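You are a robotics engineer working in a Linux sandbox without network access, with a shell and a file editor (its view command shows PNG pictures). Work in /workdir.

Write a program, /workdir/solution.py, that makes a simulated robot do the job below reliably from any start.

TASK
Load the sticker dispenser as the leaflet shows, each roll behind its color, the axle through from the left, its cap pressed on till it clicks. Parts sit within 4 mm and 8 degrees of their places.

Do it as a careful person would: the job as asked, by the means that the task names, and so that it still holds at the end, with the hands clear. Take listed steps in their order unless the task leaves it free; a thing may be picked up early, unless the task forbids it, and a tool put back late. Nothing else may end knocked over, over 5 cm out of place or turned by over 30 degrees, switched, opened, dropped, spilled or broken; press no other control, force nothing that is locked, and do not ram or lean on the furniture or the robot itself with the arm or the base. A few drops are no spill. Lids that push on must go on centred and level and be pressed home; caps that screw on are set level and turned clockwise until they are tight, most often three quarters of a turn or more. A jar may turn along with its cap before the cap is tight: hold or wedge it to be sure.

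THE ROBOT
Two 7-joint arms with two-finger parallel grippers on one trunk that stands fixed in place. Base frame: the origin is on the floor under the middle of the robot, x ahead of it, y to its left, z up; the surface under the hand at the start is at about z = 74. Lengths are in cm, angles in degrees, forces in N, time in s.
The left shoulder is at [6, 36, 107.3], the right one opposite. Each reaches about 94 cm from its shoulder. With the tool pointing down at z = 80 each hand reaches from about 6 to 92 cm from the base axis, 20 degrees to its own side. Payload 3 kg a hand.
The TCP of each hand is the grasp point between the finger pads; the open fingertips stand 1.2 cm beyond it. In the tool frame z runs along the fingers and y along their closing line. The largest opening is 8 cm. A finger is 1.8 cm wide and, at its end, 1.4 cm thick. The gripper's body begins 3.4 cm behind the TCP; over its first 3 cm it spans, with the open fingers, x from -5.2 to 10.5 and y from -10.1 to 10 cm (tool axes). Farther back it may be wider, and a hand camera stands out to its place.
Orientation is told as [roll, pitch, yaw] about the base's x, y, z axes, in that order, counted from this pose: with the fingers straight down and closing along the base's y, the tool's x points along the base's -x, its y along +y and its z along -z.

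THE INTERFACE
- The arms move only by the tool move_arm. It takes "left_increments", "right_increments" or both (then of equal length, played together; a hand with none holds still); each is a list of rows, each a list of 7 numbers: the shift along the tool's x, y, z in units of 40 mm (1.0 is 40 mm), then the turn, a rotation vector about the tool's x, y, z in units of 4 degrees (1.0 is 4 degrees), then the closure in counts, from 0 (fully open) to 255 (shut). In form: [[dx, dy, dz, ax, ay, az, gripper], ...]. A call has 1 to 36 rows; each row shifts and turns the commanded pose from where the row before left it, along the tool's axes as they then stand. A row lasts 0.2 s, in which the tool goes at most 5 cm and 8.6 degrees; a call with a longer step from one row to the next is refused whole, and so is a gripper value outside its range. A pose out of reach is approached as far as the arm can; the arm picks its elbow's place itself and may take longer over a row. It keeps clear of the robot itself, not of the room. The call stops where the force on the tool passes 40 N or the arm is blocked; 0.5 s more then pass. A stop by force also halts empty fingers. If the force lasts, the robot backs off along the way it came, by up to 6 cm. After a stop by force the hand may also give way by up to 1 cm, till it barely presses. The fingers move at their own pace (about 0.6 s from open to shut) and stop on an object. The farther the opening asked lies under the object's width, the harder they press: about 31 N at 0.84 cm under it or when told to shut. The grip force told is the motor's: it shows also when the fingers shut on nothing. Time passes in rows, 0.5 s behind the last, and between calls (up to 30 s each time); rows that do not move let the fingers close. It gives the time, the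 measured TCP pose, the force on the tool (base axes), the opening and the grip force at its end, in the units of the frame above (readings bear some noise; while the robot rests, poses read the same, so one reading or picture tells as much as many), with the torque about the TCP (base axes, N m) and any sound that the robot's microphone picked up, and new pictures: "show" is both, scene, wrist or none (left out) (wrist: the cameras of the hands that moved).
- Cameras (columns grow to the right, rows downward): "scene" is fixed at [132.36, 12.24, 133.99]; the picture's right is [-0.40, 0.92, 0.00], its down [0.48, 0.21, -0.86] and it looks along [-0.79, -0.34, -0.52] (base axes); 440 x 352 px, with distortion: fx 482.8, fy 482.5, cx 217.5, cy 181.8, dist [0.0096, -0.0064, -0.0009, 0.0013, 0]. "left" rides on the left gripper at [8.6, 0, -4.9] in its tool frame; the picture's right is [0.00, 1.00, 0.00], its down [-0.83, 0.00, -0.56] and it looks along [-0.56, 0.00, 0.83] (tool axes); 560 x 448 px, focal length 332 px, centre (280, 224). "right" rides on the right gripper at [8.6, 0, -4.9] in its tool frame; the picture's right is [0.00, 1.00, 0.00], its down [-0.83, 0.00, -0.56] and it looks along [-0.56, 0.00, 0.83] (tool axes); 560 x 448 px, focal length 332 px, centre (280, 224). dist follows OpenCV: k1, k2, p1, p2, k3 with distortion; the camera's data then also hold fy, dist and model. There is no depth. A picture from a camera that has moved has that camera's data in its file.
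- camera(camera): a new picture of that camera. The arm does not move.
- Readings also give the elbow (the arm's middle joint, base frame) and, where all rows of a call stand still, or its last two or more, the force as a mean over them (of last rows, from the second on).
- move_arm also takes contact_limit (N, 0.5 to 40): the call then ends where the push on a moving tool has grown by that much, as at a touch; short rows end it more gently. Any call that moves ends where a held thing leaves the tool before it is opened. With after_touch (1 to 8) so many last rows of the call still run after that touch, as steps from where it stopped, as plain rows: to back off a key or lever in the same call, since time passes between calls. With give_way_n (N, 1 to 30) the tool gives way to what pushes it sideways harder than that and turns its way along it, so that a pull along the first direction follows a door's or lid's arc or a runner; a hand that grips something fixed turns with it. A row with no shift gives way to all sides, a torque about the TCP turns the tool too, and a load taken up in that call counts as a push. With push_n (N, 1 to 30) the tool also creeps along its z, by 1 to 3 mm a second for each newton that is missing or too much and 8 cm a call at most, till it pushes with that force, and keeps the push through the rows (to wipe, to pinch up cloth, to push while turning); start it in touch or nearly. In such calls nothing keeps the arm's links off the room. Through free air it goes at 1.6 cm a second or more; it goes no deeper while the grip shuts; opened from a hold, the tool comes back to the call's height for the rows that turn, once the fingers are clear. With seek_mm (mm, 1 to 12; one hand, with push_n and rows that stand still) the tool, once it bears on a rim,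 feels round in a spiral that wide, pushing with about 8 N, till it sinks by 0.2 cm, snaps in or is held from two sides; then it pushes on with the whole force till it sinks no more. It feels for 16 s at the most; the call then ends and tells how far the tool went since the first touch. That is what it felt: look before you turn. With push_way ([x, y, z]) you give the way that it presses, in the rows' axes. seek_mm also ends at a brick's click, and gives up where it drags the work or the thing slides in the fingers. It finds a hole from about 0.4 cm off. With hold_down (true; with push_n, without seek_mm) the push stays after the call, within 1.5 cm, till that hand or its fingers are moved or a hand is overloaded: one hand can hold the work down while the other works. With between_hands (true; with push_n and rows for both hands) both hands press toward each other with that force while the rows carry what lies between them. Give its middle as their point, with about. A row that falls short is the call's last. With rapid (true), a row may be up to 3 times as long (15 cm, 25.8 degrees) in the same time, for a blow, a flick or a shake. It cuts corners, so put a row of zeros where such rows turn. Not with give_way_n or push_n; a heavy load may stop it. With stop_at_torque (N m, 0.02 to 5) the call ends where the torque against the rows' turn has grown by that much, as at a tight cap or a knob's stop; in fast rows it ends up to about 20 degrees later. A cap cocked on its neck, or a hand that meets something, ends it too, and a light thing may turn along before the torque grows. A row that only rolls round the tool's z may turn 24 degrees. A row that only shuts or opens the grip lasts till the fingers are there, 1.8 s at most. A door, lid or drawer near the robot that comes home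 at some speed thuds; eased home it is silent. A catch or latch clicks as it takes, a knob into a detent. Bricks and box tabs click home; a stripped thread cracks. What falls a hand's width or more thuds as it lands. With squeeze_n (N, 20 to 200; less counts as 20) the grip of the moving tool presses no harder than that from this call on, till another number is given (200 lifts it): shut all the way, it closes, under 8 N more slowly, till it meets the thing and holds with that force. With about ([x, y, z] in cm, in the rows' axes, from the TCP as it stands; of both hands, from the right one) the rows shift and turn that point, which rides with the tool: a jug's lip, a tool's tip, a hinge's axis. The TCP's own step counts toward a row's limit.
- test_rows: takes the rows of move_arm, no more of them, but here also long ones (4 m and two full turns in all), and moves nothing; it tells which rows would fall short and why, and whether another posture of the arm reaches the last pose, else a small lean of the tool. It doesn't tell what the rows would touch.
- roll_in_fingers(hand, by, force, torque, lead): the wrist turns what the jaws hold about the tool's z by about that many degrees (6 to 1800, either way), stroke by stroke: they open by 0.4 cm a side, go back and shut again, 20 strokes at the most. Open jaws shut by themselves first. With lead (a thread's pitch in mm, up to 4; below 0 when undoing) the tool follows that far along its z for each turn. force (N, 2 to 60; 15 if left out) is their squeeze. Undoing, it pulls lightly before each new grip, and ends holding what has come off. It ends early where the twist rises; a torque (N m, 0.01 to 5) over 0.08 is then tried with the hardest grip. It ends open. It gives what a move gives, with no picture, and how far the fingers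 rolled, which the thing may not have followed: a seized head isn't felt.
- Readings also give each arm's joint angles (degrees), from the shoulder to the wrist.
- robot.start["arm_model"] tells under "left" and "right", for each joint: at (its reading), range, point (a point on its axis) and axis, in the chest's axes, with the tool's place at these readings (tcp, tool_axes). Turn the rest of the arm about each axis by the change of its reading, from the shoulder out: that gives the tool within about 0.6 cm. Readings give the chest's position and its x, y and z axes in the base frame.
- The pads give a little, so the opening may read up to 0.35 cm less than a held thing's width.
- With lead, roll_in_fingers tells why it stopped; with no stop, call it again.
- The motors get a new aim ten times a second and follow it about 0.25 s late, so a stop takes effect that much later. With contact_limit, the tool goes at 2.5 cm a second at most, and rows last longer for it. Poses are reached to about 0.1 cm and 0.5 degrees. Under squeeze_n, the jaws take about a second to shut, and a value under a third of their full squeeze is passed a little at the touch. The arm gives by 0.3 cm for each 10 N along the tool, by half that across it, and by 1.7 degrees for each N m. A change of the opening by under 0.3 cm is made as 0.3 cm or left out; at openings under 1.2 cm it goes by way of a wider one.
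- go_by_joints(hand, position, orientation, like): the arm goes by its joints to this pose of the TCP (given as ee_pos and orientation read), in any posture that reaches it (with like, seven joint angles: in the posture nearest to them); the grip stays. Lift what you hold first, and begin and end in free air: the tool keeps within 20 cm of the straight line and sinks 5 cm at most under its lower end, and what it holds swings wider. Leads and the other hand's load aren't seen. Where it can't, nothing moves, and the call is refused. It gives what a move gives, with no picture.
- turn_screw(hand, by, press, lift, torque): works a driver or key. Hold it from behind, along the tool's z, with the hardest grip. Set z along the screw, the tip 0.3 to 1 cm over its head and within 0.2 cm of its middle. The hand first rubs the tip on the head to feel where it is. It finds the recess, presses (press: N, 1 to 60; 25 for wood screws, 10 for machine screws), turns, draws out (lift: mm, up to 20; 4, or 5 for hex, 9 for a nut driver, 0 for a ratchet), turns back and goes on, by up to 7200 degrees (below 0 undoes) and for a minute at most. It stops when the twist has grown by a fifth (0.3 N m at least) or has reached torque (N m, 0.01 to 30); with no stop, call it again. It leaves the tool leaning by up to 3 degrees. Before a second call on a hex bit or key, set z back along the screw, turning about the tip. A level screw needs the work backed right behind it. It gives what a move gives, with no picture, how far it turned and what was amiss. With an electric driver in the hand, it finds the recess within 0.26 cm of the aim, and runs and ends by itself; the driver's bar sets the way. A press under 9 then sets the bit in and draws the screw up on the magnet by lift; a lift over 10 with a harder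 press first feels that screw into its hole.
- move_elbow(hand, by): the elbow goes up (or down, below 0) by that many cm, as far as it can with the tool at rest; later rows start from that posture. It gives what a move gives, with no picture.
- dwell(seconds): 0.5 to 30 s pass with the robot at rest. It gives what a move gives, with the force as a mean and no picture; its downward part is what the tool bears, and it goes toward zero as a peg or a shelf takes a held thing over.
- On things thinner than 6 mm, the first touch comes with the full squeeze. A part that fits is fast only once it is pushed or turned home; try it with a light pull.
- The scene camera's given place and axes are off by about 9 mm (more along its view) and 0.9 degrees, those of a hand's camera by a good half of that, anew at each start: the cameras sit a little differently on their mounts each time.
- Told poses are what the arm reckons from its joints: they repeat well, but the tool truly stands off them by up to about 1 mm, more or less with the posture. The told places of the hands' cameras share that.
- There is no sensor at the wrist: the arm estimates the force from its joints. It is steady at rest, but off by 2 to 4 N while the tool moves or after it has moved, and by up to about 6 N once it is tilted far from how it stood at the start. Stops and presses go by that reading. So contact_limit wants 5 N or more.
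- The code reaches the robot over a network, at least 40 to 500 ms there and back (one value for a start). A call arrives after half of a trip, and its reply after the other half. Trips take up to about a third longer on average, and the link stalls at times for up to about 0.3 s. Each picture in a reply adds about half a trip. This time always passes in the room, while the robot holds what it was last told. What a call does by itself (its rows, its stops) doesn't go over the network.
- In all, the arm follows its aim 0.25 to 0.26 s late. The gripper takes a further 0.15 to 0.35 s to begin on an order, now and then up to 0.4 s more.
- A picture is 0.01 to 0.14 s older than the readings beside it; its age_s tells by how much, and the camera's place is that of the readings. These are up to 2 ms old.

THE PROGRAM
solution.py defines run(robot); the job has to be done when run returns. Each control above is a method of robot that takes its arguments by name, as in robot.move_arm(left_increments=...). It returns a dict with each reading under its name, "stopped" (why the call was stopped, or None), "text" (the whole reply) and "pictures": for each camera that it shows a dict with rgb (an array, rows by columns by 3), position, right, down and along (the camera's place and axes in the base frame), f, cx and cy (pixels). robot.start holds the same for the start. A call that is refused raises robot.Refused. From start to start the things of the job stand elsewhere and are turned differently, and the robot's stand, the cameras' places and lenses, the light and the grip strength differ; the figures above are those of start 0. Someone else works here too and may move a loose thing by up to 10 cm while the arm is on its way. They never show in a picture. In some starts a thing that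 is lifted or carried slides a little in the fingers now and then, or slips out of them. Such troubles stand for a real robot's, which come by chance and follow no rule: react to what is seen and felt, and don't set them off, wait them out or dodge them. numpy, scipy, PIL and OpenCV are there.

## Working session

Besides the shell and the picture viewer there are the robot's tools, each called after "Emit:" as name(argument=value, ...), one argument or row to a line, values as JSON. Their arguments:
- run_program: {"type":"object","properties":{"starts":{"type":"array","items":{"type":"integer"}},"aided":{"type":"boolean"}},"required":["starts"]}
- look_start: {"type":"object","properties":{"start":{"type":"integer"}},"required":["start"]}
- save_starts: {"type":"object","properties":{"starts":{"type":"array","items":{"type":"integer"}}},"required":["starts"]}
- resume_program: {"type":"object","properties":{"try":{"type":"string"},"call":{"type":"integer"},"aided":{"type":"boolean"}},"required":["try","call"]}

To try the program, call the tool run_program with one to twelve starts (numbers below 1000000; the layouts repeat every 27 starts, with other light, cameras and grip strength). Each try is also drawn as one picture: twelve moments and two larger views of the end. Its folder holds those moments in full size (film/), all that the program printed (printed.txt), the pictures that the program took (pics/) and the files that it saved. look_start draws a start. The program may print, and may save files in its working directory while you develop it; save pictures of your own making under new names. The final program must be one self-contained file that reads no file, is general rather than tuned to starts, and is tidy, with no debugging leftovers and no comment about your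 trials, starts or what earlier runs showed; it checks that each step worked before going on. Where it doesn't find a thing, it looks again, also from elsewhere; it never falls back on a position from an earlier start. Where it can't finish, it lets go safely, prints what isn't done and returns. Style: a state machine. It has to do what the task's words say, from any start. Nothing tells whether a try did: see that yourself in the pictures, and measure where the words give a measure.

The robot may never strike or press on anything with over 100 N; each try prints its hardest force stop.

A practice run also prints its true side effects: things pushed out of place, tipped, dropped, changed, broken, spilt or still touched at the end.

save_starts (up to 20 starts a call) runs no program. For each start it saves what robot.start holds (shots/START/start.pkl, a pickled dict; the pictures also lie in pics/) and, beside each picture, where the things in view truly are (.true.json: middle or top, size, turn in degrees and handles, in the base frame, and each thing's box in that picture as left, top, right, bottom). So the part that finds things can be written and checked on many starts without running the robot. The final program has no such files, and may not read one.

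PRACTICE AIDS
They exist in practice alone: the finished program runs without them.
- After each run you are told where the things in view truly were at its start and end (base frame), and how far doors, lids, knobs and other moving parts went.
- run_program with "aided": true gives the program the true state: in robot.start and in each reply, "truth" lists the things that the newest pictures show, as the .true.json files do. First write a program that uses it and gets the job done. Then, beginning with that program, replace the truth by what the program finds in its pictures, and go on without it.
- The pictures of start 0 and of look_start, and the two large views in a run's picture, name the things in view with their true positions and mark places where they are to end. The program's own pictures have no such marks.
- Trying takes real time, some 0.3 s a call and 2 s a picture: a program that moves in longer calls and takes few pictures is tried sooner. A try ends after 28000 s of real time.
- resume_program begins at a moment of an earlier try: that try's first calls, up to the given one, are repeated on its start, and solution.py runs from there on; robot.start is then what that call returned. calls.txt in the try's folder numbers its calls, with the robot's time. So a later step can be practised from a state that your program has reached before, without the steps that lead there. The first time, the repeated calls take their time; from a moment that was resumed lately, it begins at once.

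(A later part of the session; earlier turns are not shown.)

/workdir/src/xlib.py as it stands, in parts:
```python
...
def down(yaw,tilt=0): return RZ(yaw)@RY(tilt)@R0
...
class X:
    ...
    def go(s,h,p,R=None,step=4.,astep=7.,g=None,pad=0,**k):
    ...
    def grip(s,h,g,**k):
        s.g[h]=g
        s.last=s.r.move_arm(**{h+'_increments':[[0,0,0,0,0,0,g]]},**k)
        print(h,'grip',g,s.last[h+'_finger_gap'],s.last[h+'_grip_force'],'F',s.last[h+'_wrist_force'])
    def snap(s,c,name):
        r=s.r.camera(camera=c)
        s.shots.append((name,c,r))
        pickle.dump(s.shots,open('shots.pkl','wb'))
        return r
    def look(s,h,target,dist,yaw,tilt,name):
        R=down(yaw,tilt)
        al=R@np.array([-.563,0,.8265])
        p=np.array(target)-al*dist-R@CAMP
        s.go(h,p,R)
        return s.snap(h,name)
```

View /workdir/v/a.png

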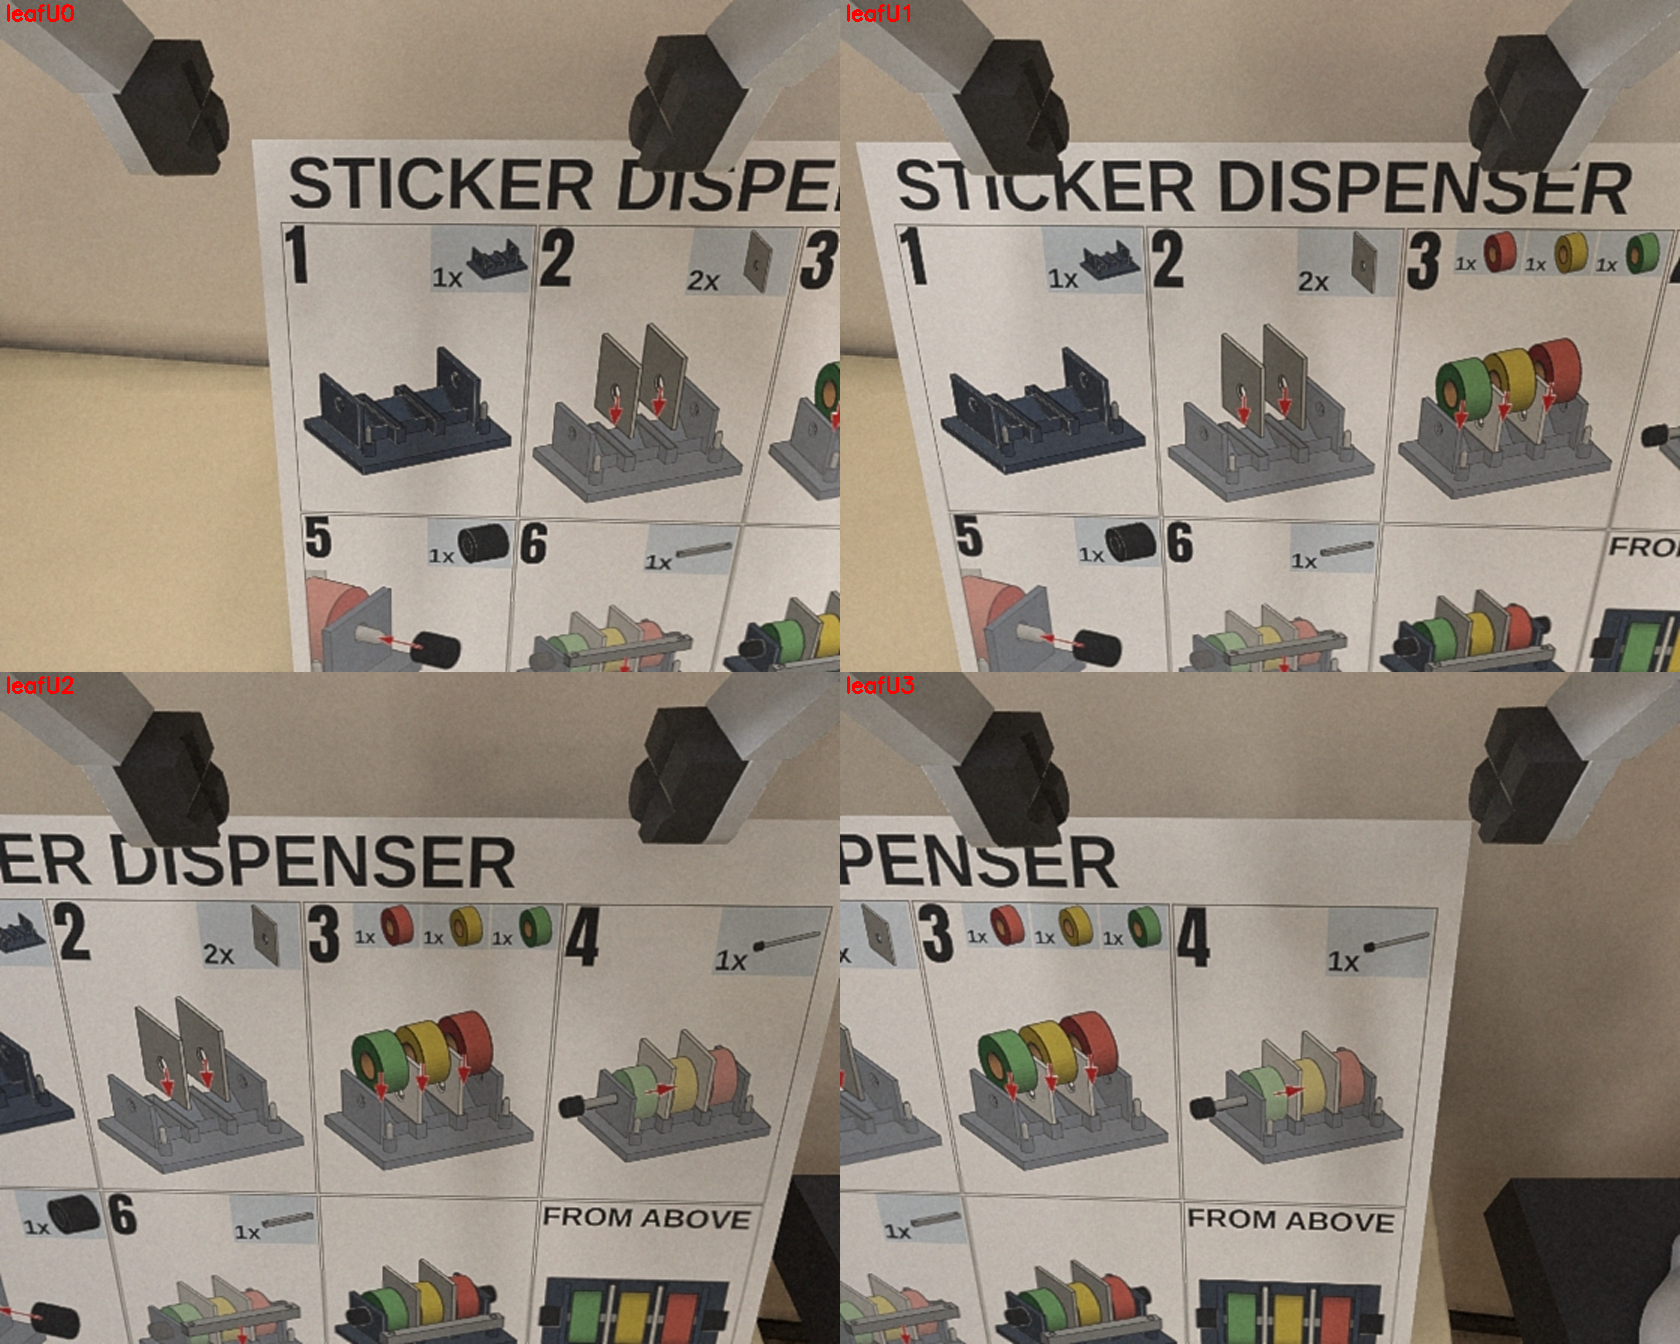

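View /workdir/v/b.png

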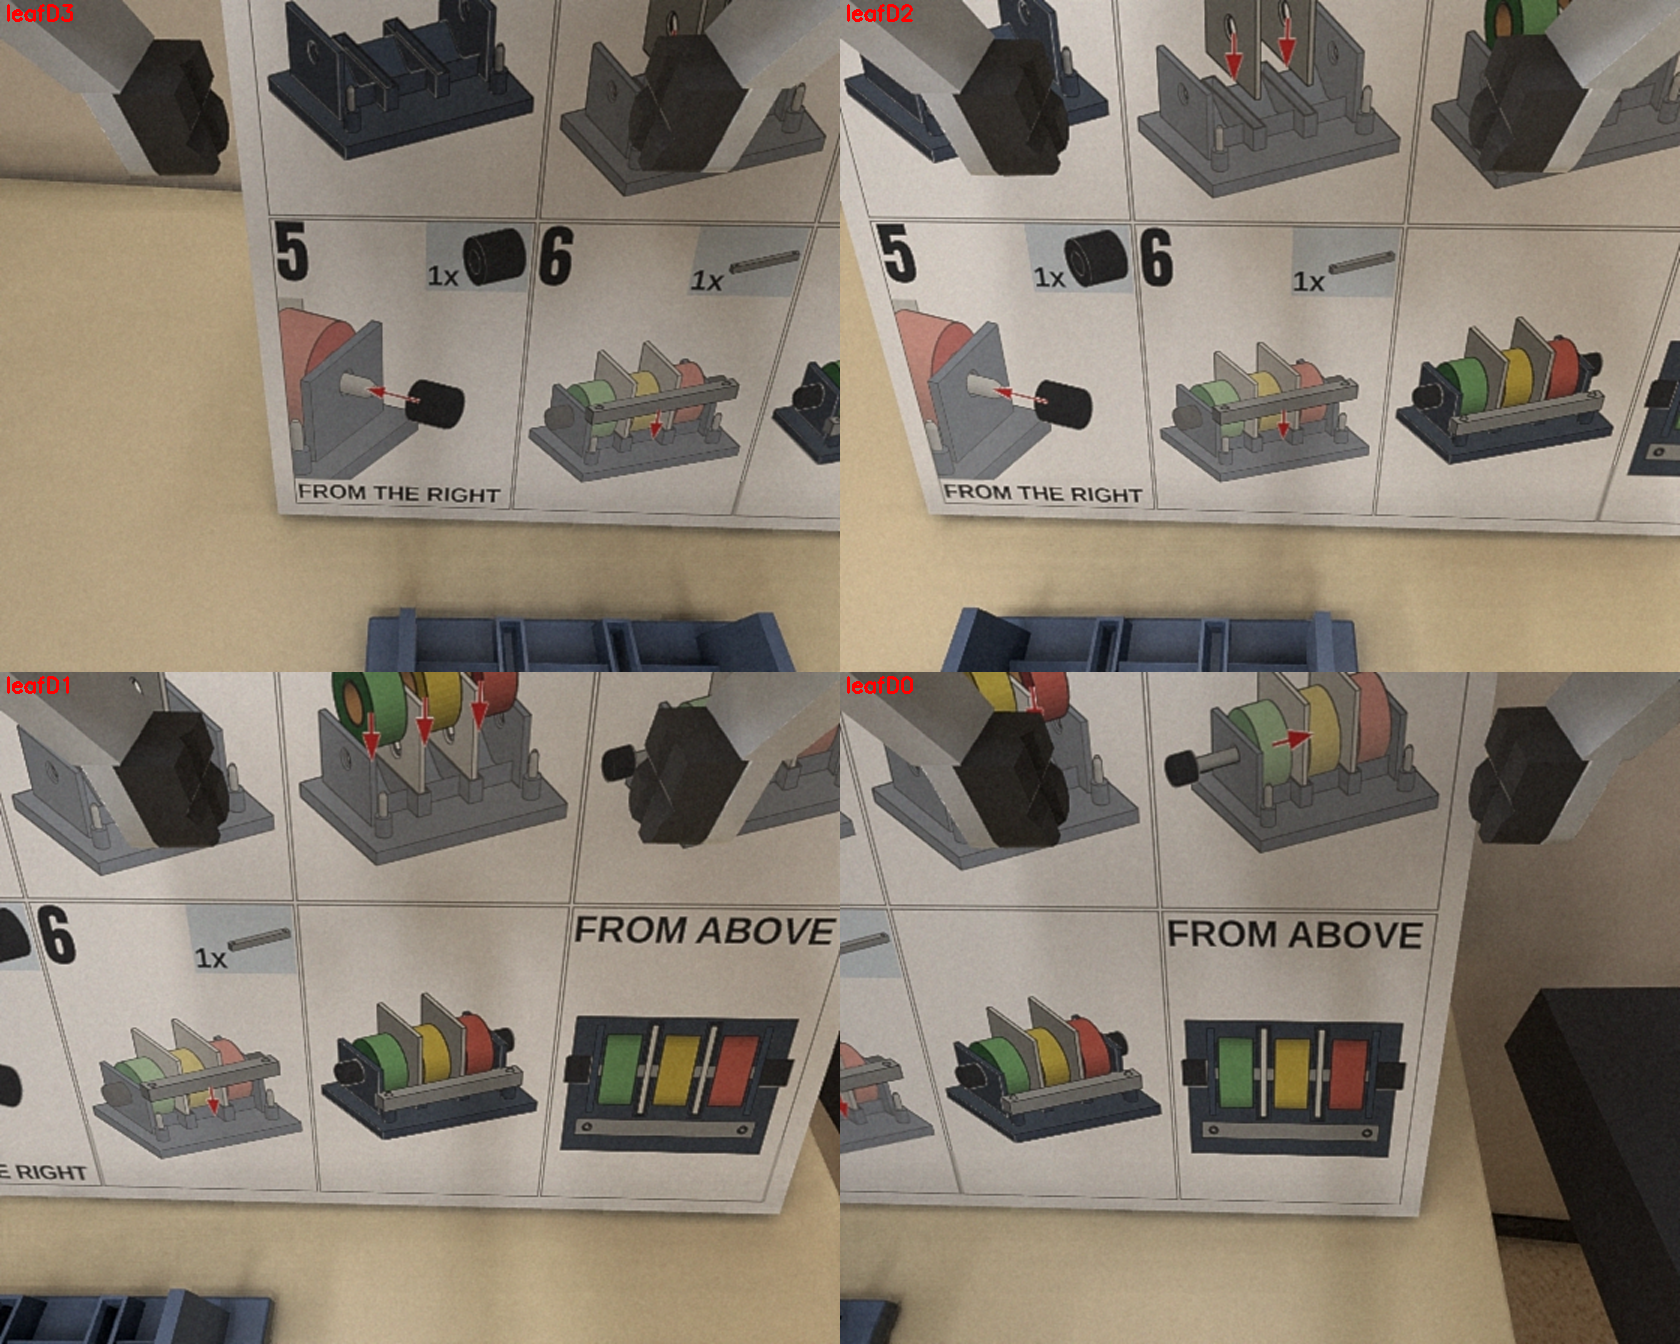

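View /workdir/v/c.png

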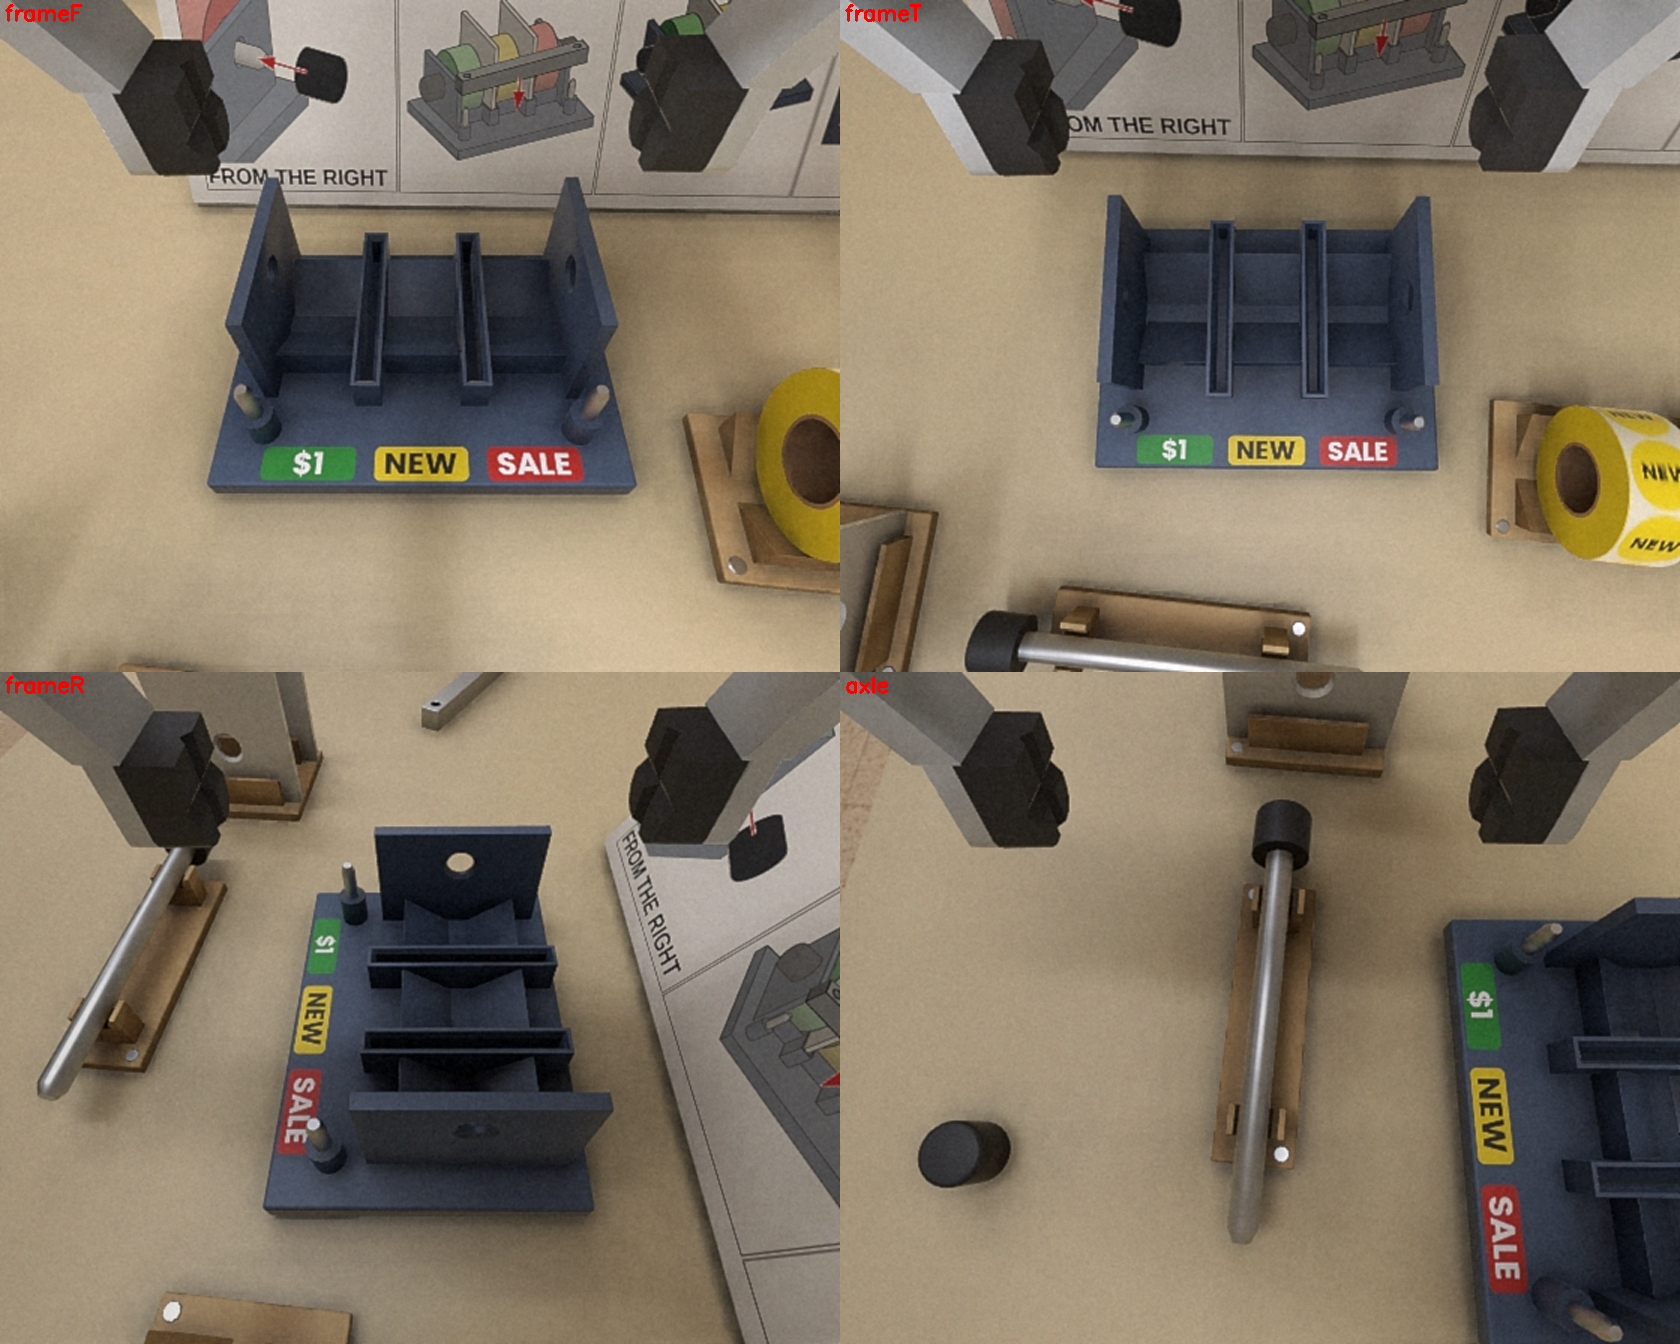

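View /workdir/v/d.png

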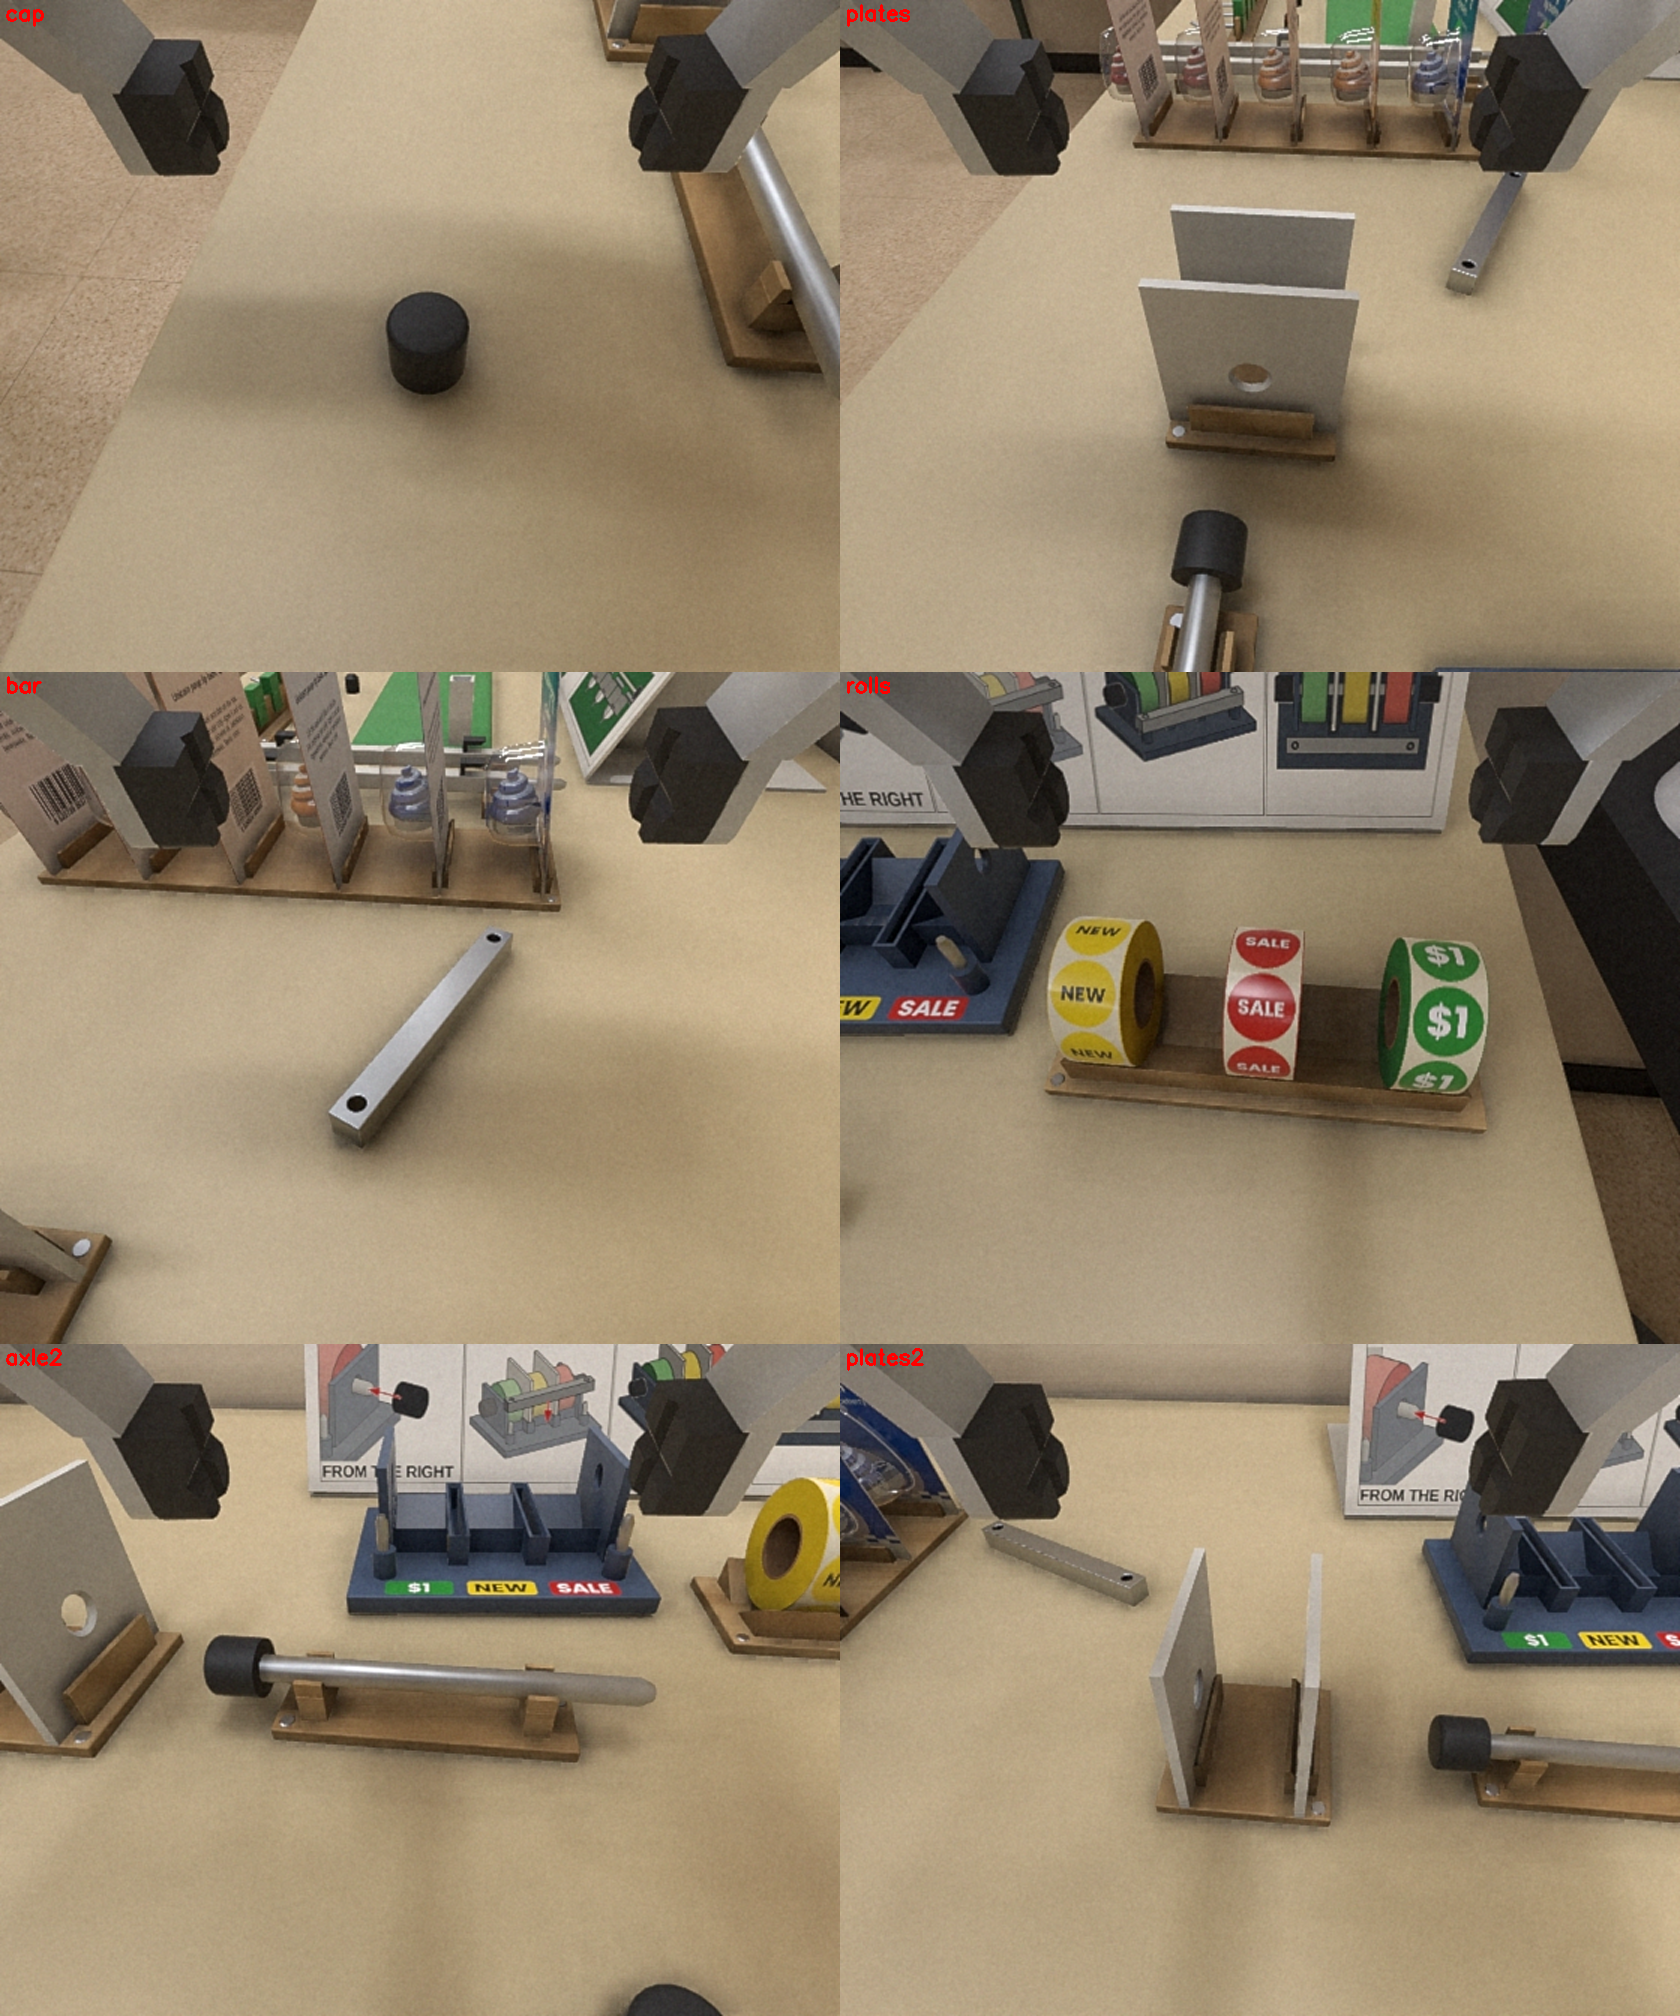

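```bash
cd /workdir; python3 -c "import torch" ; python3 -c "import mujoco"; pip list 2>/dev/null | head -40; cat > src/e2.py <<'E'
def run(robot):
    x=X(robot)
    x.go('left',[45,35,110])
    x.go('right',[55,-20,100],down(0,0))
    F=np.array([57,-26.4,76.5])
    k=0
    for yaw,tilt,d in [(-90,0,19),(-90,20,20),(-90,-15,19),(-60,0,19),(-30,0,20),(0,0,20),(0,25,21),(0,-15,20),(30,0,21),(60,10,22),(90,10,22),(120,15,23),(150,15,23)]:
        x.look('right',F,d,yaw,tilt,f'f{k}');k+=1
    x.go('right',[55,-20,100],down(60,0))
    x.go('right',[55,-20,100],down(-30,0))
    k=0
    A=np.array([60.7,-13.7,76.3])
    for yaw,tilt,d in [(-90,0,16),(-90,25,17),(-90,-25,17),(-45,0,18),(0,10,19),(0,-25,19),(45,0,19),(90,10,19)]:
        x.look('right',A,d,yaw,tilt,f'a{k}');k+=1
    x.go('right',[65,-16,98],down(0,0))
    k=0
    A=np.array([75.6,-15.9,77.5])
    for yaw,tilt,d in [(0,0,20),(0,-25,18),(-45,-10,19),(-90,-20,18),(-90,10,20),(45,-10,19),(90,-10,20)]:
        x.look('right',A,d,yaw,tilt,f'p{k}');k+=1
    x.go('right',[78,-26,98],down(0,-15))
    k=0
    A=np.array([88,-30.3,75])
    for yaw,tilt,d in [(0,-10,21),(30,-15,19),(-30,-15,21)]:
        x.look('right',A,d,yaw,tilt,f'b{k}');k+=1
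    x.go('right',[60,-20,100],down(0,0))
    x.go('right',[40,-15,100],down(-90,0))
    k=0
    A=np.array([38,-20.1,77.5])
    for yaw,tilt,d in [(-90,0,19),(-90,25,20),(-45,0,20),(0,0,22),(45,0,20),(90,10,20),(135,10,22)]:
        x.look('right',A,d,yaw,tilt,f'r{k}');k+=1
    x.go('right',[50,-10,100],down(45,0))
    k=0
    A=np.array([55.7,-3.2,75])
    for yaw,tilt,d in [(90,0,14),(0,30,14),(0,0,14),(0,-25,14),(-60,0,15)]:
        x.look('right',A,d,yaw,tilt,f'c{k}');k+=1
    x.go('right',[50,-10,100],down(0,0))
    for g in [0,64,128,160,192,224,255]:
        x.grip('right',g); x.snap('right',f'g{g}')
    x.grip('right',0)
    x.go('right',[50,-8,100],down(90,-60))
    x.go('left',[50,15,102],down(-90,-45))
    x.snap('left','hl0');x.snap('right','hr0');x.snap('scene','hs0')
    x.go('right',[50,-8,100],down(90,0))
    x.snap('left','hl1')
    x.go('right',[50,-12,100],down(0,0))
    x.snap('left','hl2')
    x.go('right',[50,-12,100],down(-40,0))
    x.snap('left','hl3')
    print(robot.test_rows(right_increments=[[-10,0,0,0,0,0,0],[-5,0,0,0,0,0,0]]))
E
cat src/xlib.py src/e2.py > solution.py
```

```text
Traceback (most recent call last):
  File "<string>", line 1, in <module>
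    import torch
ModuleNotFoundError: No module named 'torch'
```

Emit:
run_program(
  starts=[0],
  aided=true,
)

```text
start 0: the program ran to its end; ended at 154 s after 123 calls; force stops 0; side effects: none; picture: runs/004_start0/film.png
truly, at the start (base frame, cm): dispenser frame middle [57.0, -26.4, 77.0], turned 179.0 degrees; green sticker roll middle [32.0, -19.5, 77.7], turned -41.0 degrees; yellow sticker roll middle [44.0, -20.7, 77.7], turned -41.0 degrees; red sticker roll middle [38.0, -20.1, 77.7], turned -40.0 degrees; spacer plate middle [77.9, -16.1, 78.3], turned 174.0 degrees; spacer plate middle [73.4, -15.6, 78.3], turned 174.0 degrees; dispenser axle middle [60.7, -13.7, 76.3], turned -96.0 degrees; guide bar middle [88.0, -30.3, 74.7], turned 149.0 degrees; axle cap middle [55.7, -3.2, 75.0], turned 83.0 degrees; leaflet middle [47.8, -45.4, 87.3], turned 178.0 degrees
truly, at the end (base frame, cm): dispenser frame middle [57.0, -26.4, 77.0], turned 179.0 degrees; green sticker roll middle [32.0, -19.5, 77.7], turned -41.0 degrees; yellow sticker roll middle [44.0, -20.7, 77.7], turned -41.0 degrees; red sticker roll middle [38.0, -20.1, 77.7], turned -40.0 degrees; spacer plate middle [77.9, -16.1, 78.3], turned 174.0 degrees; spacer plate middle [73.4, -15.6, 78.3], turned 174.0 degrees; dispenser axle middle [60.7, -13.7, 76.3], turned -96.0 degrees; guide bar middle [88.0, -30.3, 74.7], turned 149.0 degrees; axle cap middle [55.7, -3.2, 75.0], turned 83.0 degrees; leaflet middle [47.8, -45.4, 87.3], turned 178.0 degrees
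2 (right hand): the arm was blocked; the commanded pose is now the measured one
left t 144.3 p [ 49.88  14.99 102.  ] err [-0.12 -0.01  0.  ] 0.18 F [-0.4, 0.9, 1.1] M [-0.05, 0.0, 0.01] gap 8.01 0.1 J [59.5, -11.9, -43.8, 142.5, 52.7, 46.0, -112.6] None
right t 147.4 p [50.   -8.05 99.93] err [ 0.   -0.05 -0.07] 0.3 F [-1.5, 2.0, 1.2] M [-0.05, -0.23, -0.22] gap 7.95 0.1 J [127.7, -7.6, -94.3, 128.9, -9.9, 51.1, -50.2] None
right t 151.0 p [ 50.03 -12.   100.03] err [0.03 0.   0.03] 0.3 F [0.2, 3.8, 1.6] M [-0.18, 0.1, -0.32] gap 7.95 0.0 J [96.5, -7.5, -67.3, 133.1, -9.1, 49.9, 35.1] None
right t 153.1 p [ 49.99 -11.92 100.04] err [-0.01  0.08  0.04] 0.37 F [0.9, 1.0, 0.7] M [-0.05, 0.02, -0.1] gap 7.95 0.0 J [90.9, -5.9, -61.7, 133.0, -6.5, 50.0, 73.8] None
{'stopped': None, 'text': 'right hand would fall short: row 2 (row 2: the arm is stretched; short by 14.0 cm and 0.0 degrees; no clear posture reaches the last pose from here)', 'right hand would fall short': 'row 2 (row 2: the arm is stretched; short by 14.0 cm and 0.0 degrees; no clear posture reaches the last pose from here)', 'truth': [{'name': 'dispenser frame', 'centre': [57.0, -26.4, 77.0], 'size': [15.0, 11.0, 6.0], 'yaw': 179.0, 'tilt': 0, 'foot_top_z': [74.0, 80.0]}, {'name': 'green sticker roll', 'centre': [32.0, -19.5, 77.7], 'size': [5.7, 5.7, 2.5], 'yaw': -41.0, 'tilt': 90, 'foot_top_z': [74.9, 80.6]}, {'name': 'yellow sticker roll', 'centre': [44.0, -20.7, 77.7], 'size': [5.7, 5.7, 2.5], 'yaw': -41.0, 'tilt': 90, 'foot_top_z': [74.9, 80.6]}, {'name': 'red sticker roll', 'centre': [38.0, -20.1, 77.7], 'size': [5.7, 5.7, 2.5], 'yaw': -40.0, 'tilt': 90, 'foot_top_z': [74.9, 80.6]}, {'name': 'spacer plate', 'centre': [77.9, -16.1, 78.3], 'size': [0.4, 7.0, 7.4], 'yaw': 174.0, 'tilt': 0, 'foot_top_z': [74.6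, 82.0]}, {'name': 'spacer plate', 'centre': [73.4, -15.6, 78.3], 'size': [0.4, 7.0, 7.4], 'yaw': 174.0, 'tilt': 0, 'foot_top_z': [74.6, 82.0]}, {'name': 'dispenser axle', 'centre': [60.7, -13.7, 76.3], 'size': [2.2, 2.2, 15.3], 'yaw': -96.0, 'tilt': 90, 'foot_top_z': [75.0, 77.6]}, {'name': 'guide bar', 'centre': [88.0, -30.3, 74.7], 'size': [13.2, 1.4, 1.4], 'yaw': 149.0, 'tilt': 0, 'foot_top_z': [74.0, 75.4]}, {'name': 'axle cap', 'centre': [55.7, -3.2, 75.0], 'size': [2.2, 2.2, 2.0], 'yaw': 83.0, 'tilt': 0, 'foot_top_z': [74.0, 76.0]}, {'name': 'leaflet', 'centre': [47.8, -45.4, 87.3], 'size': [42.0, 19.3, 26.5], 'yaw': 178.0, 'tilt': 0, 'foot_top_z': [74.0, 100.5]}], 'pictures': {}}
```

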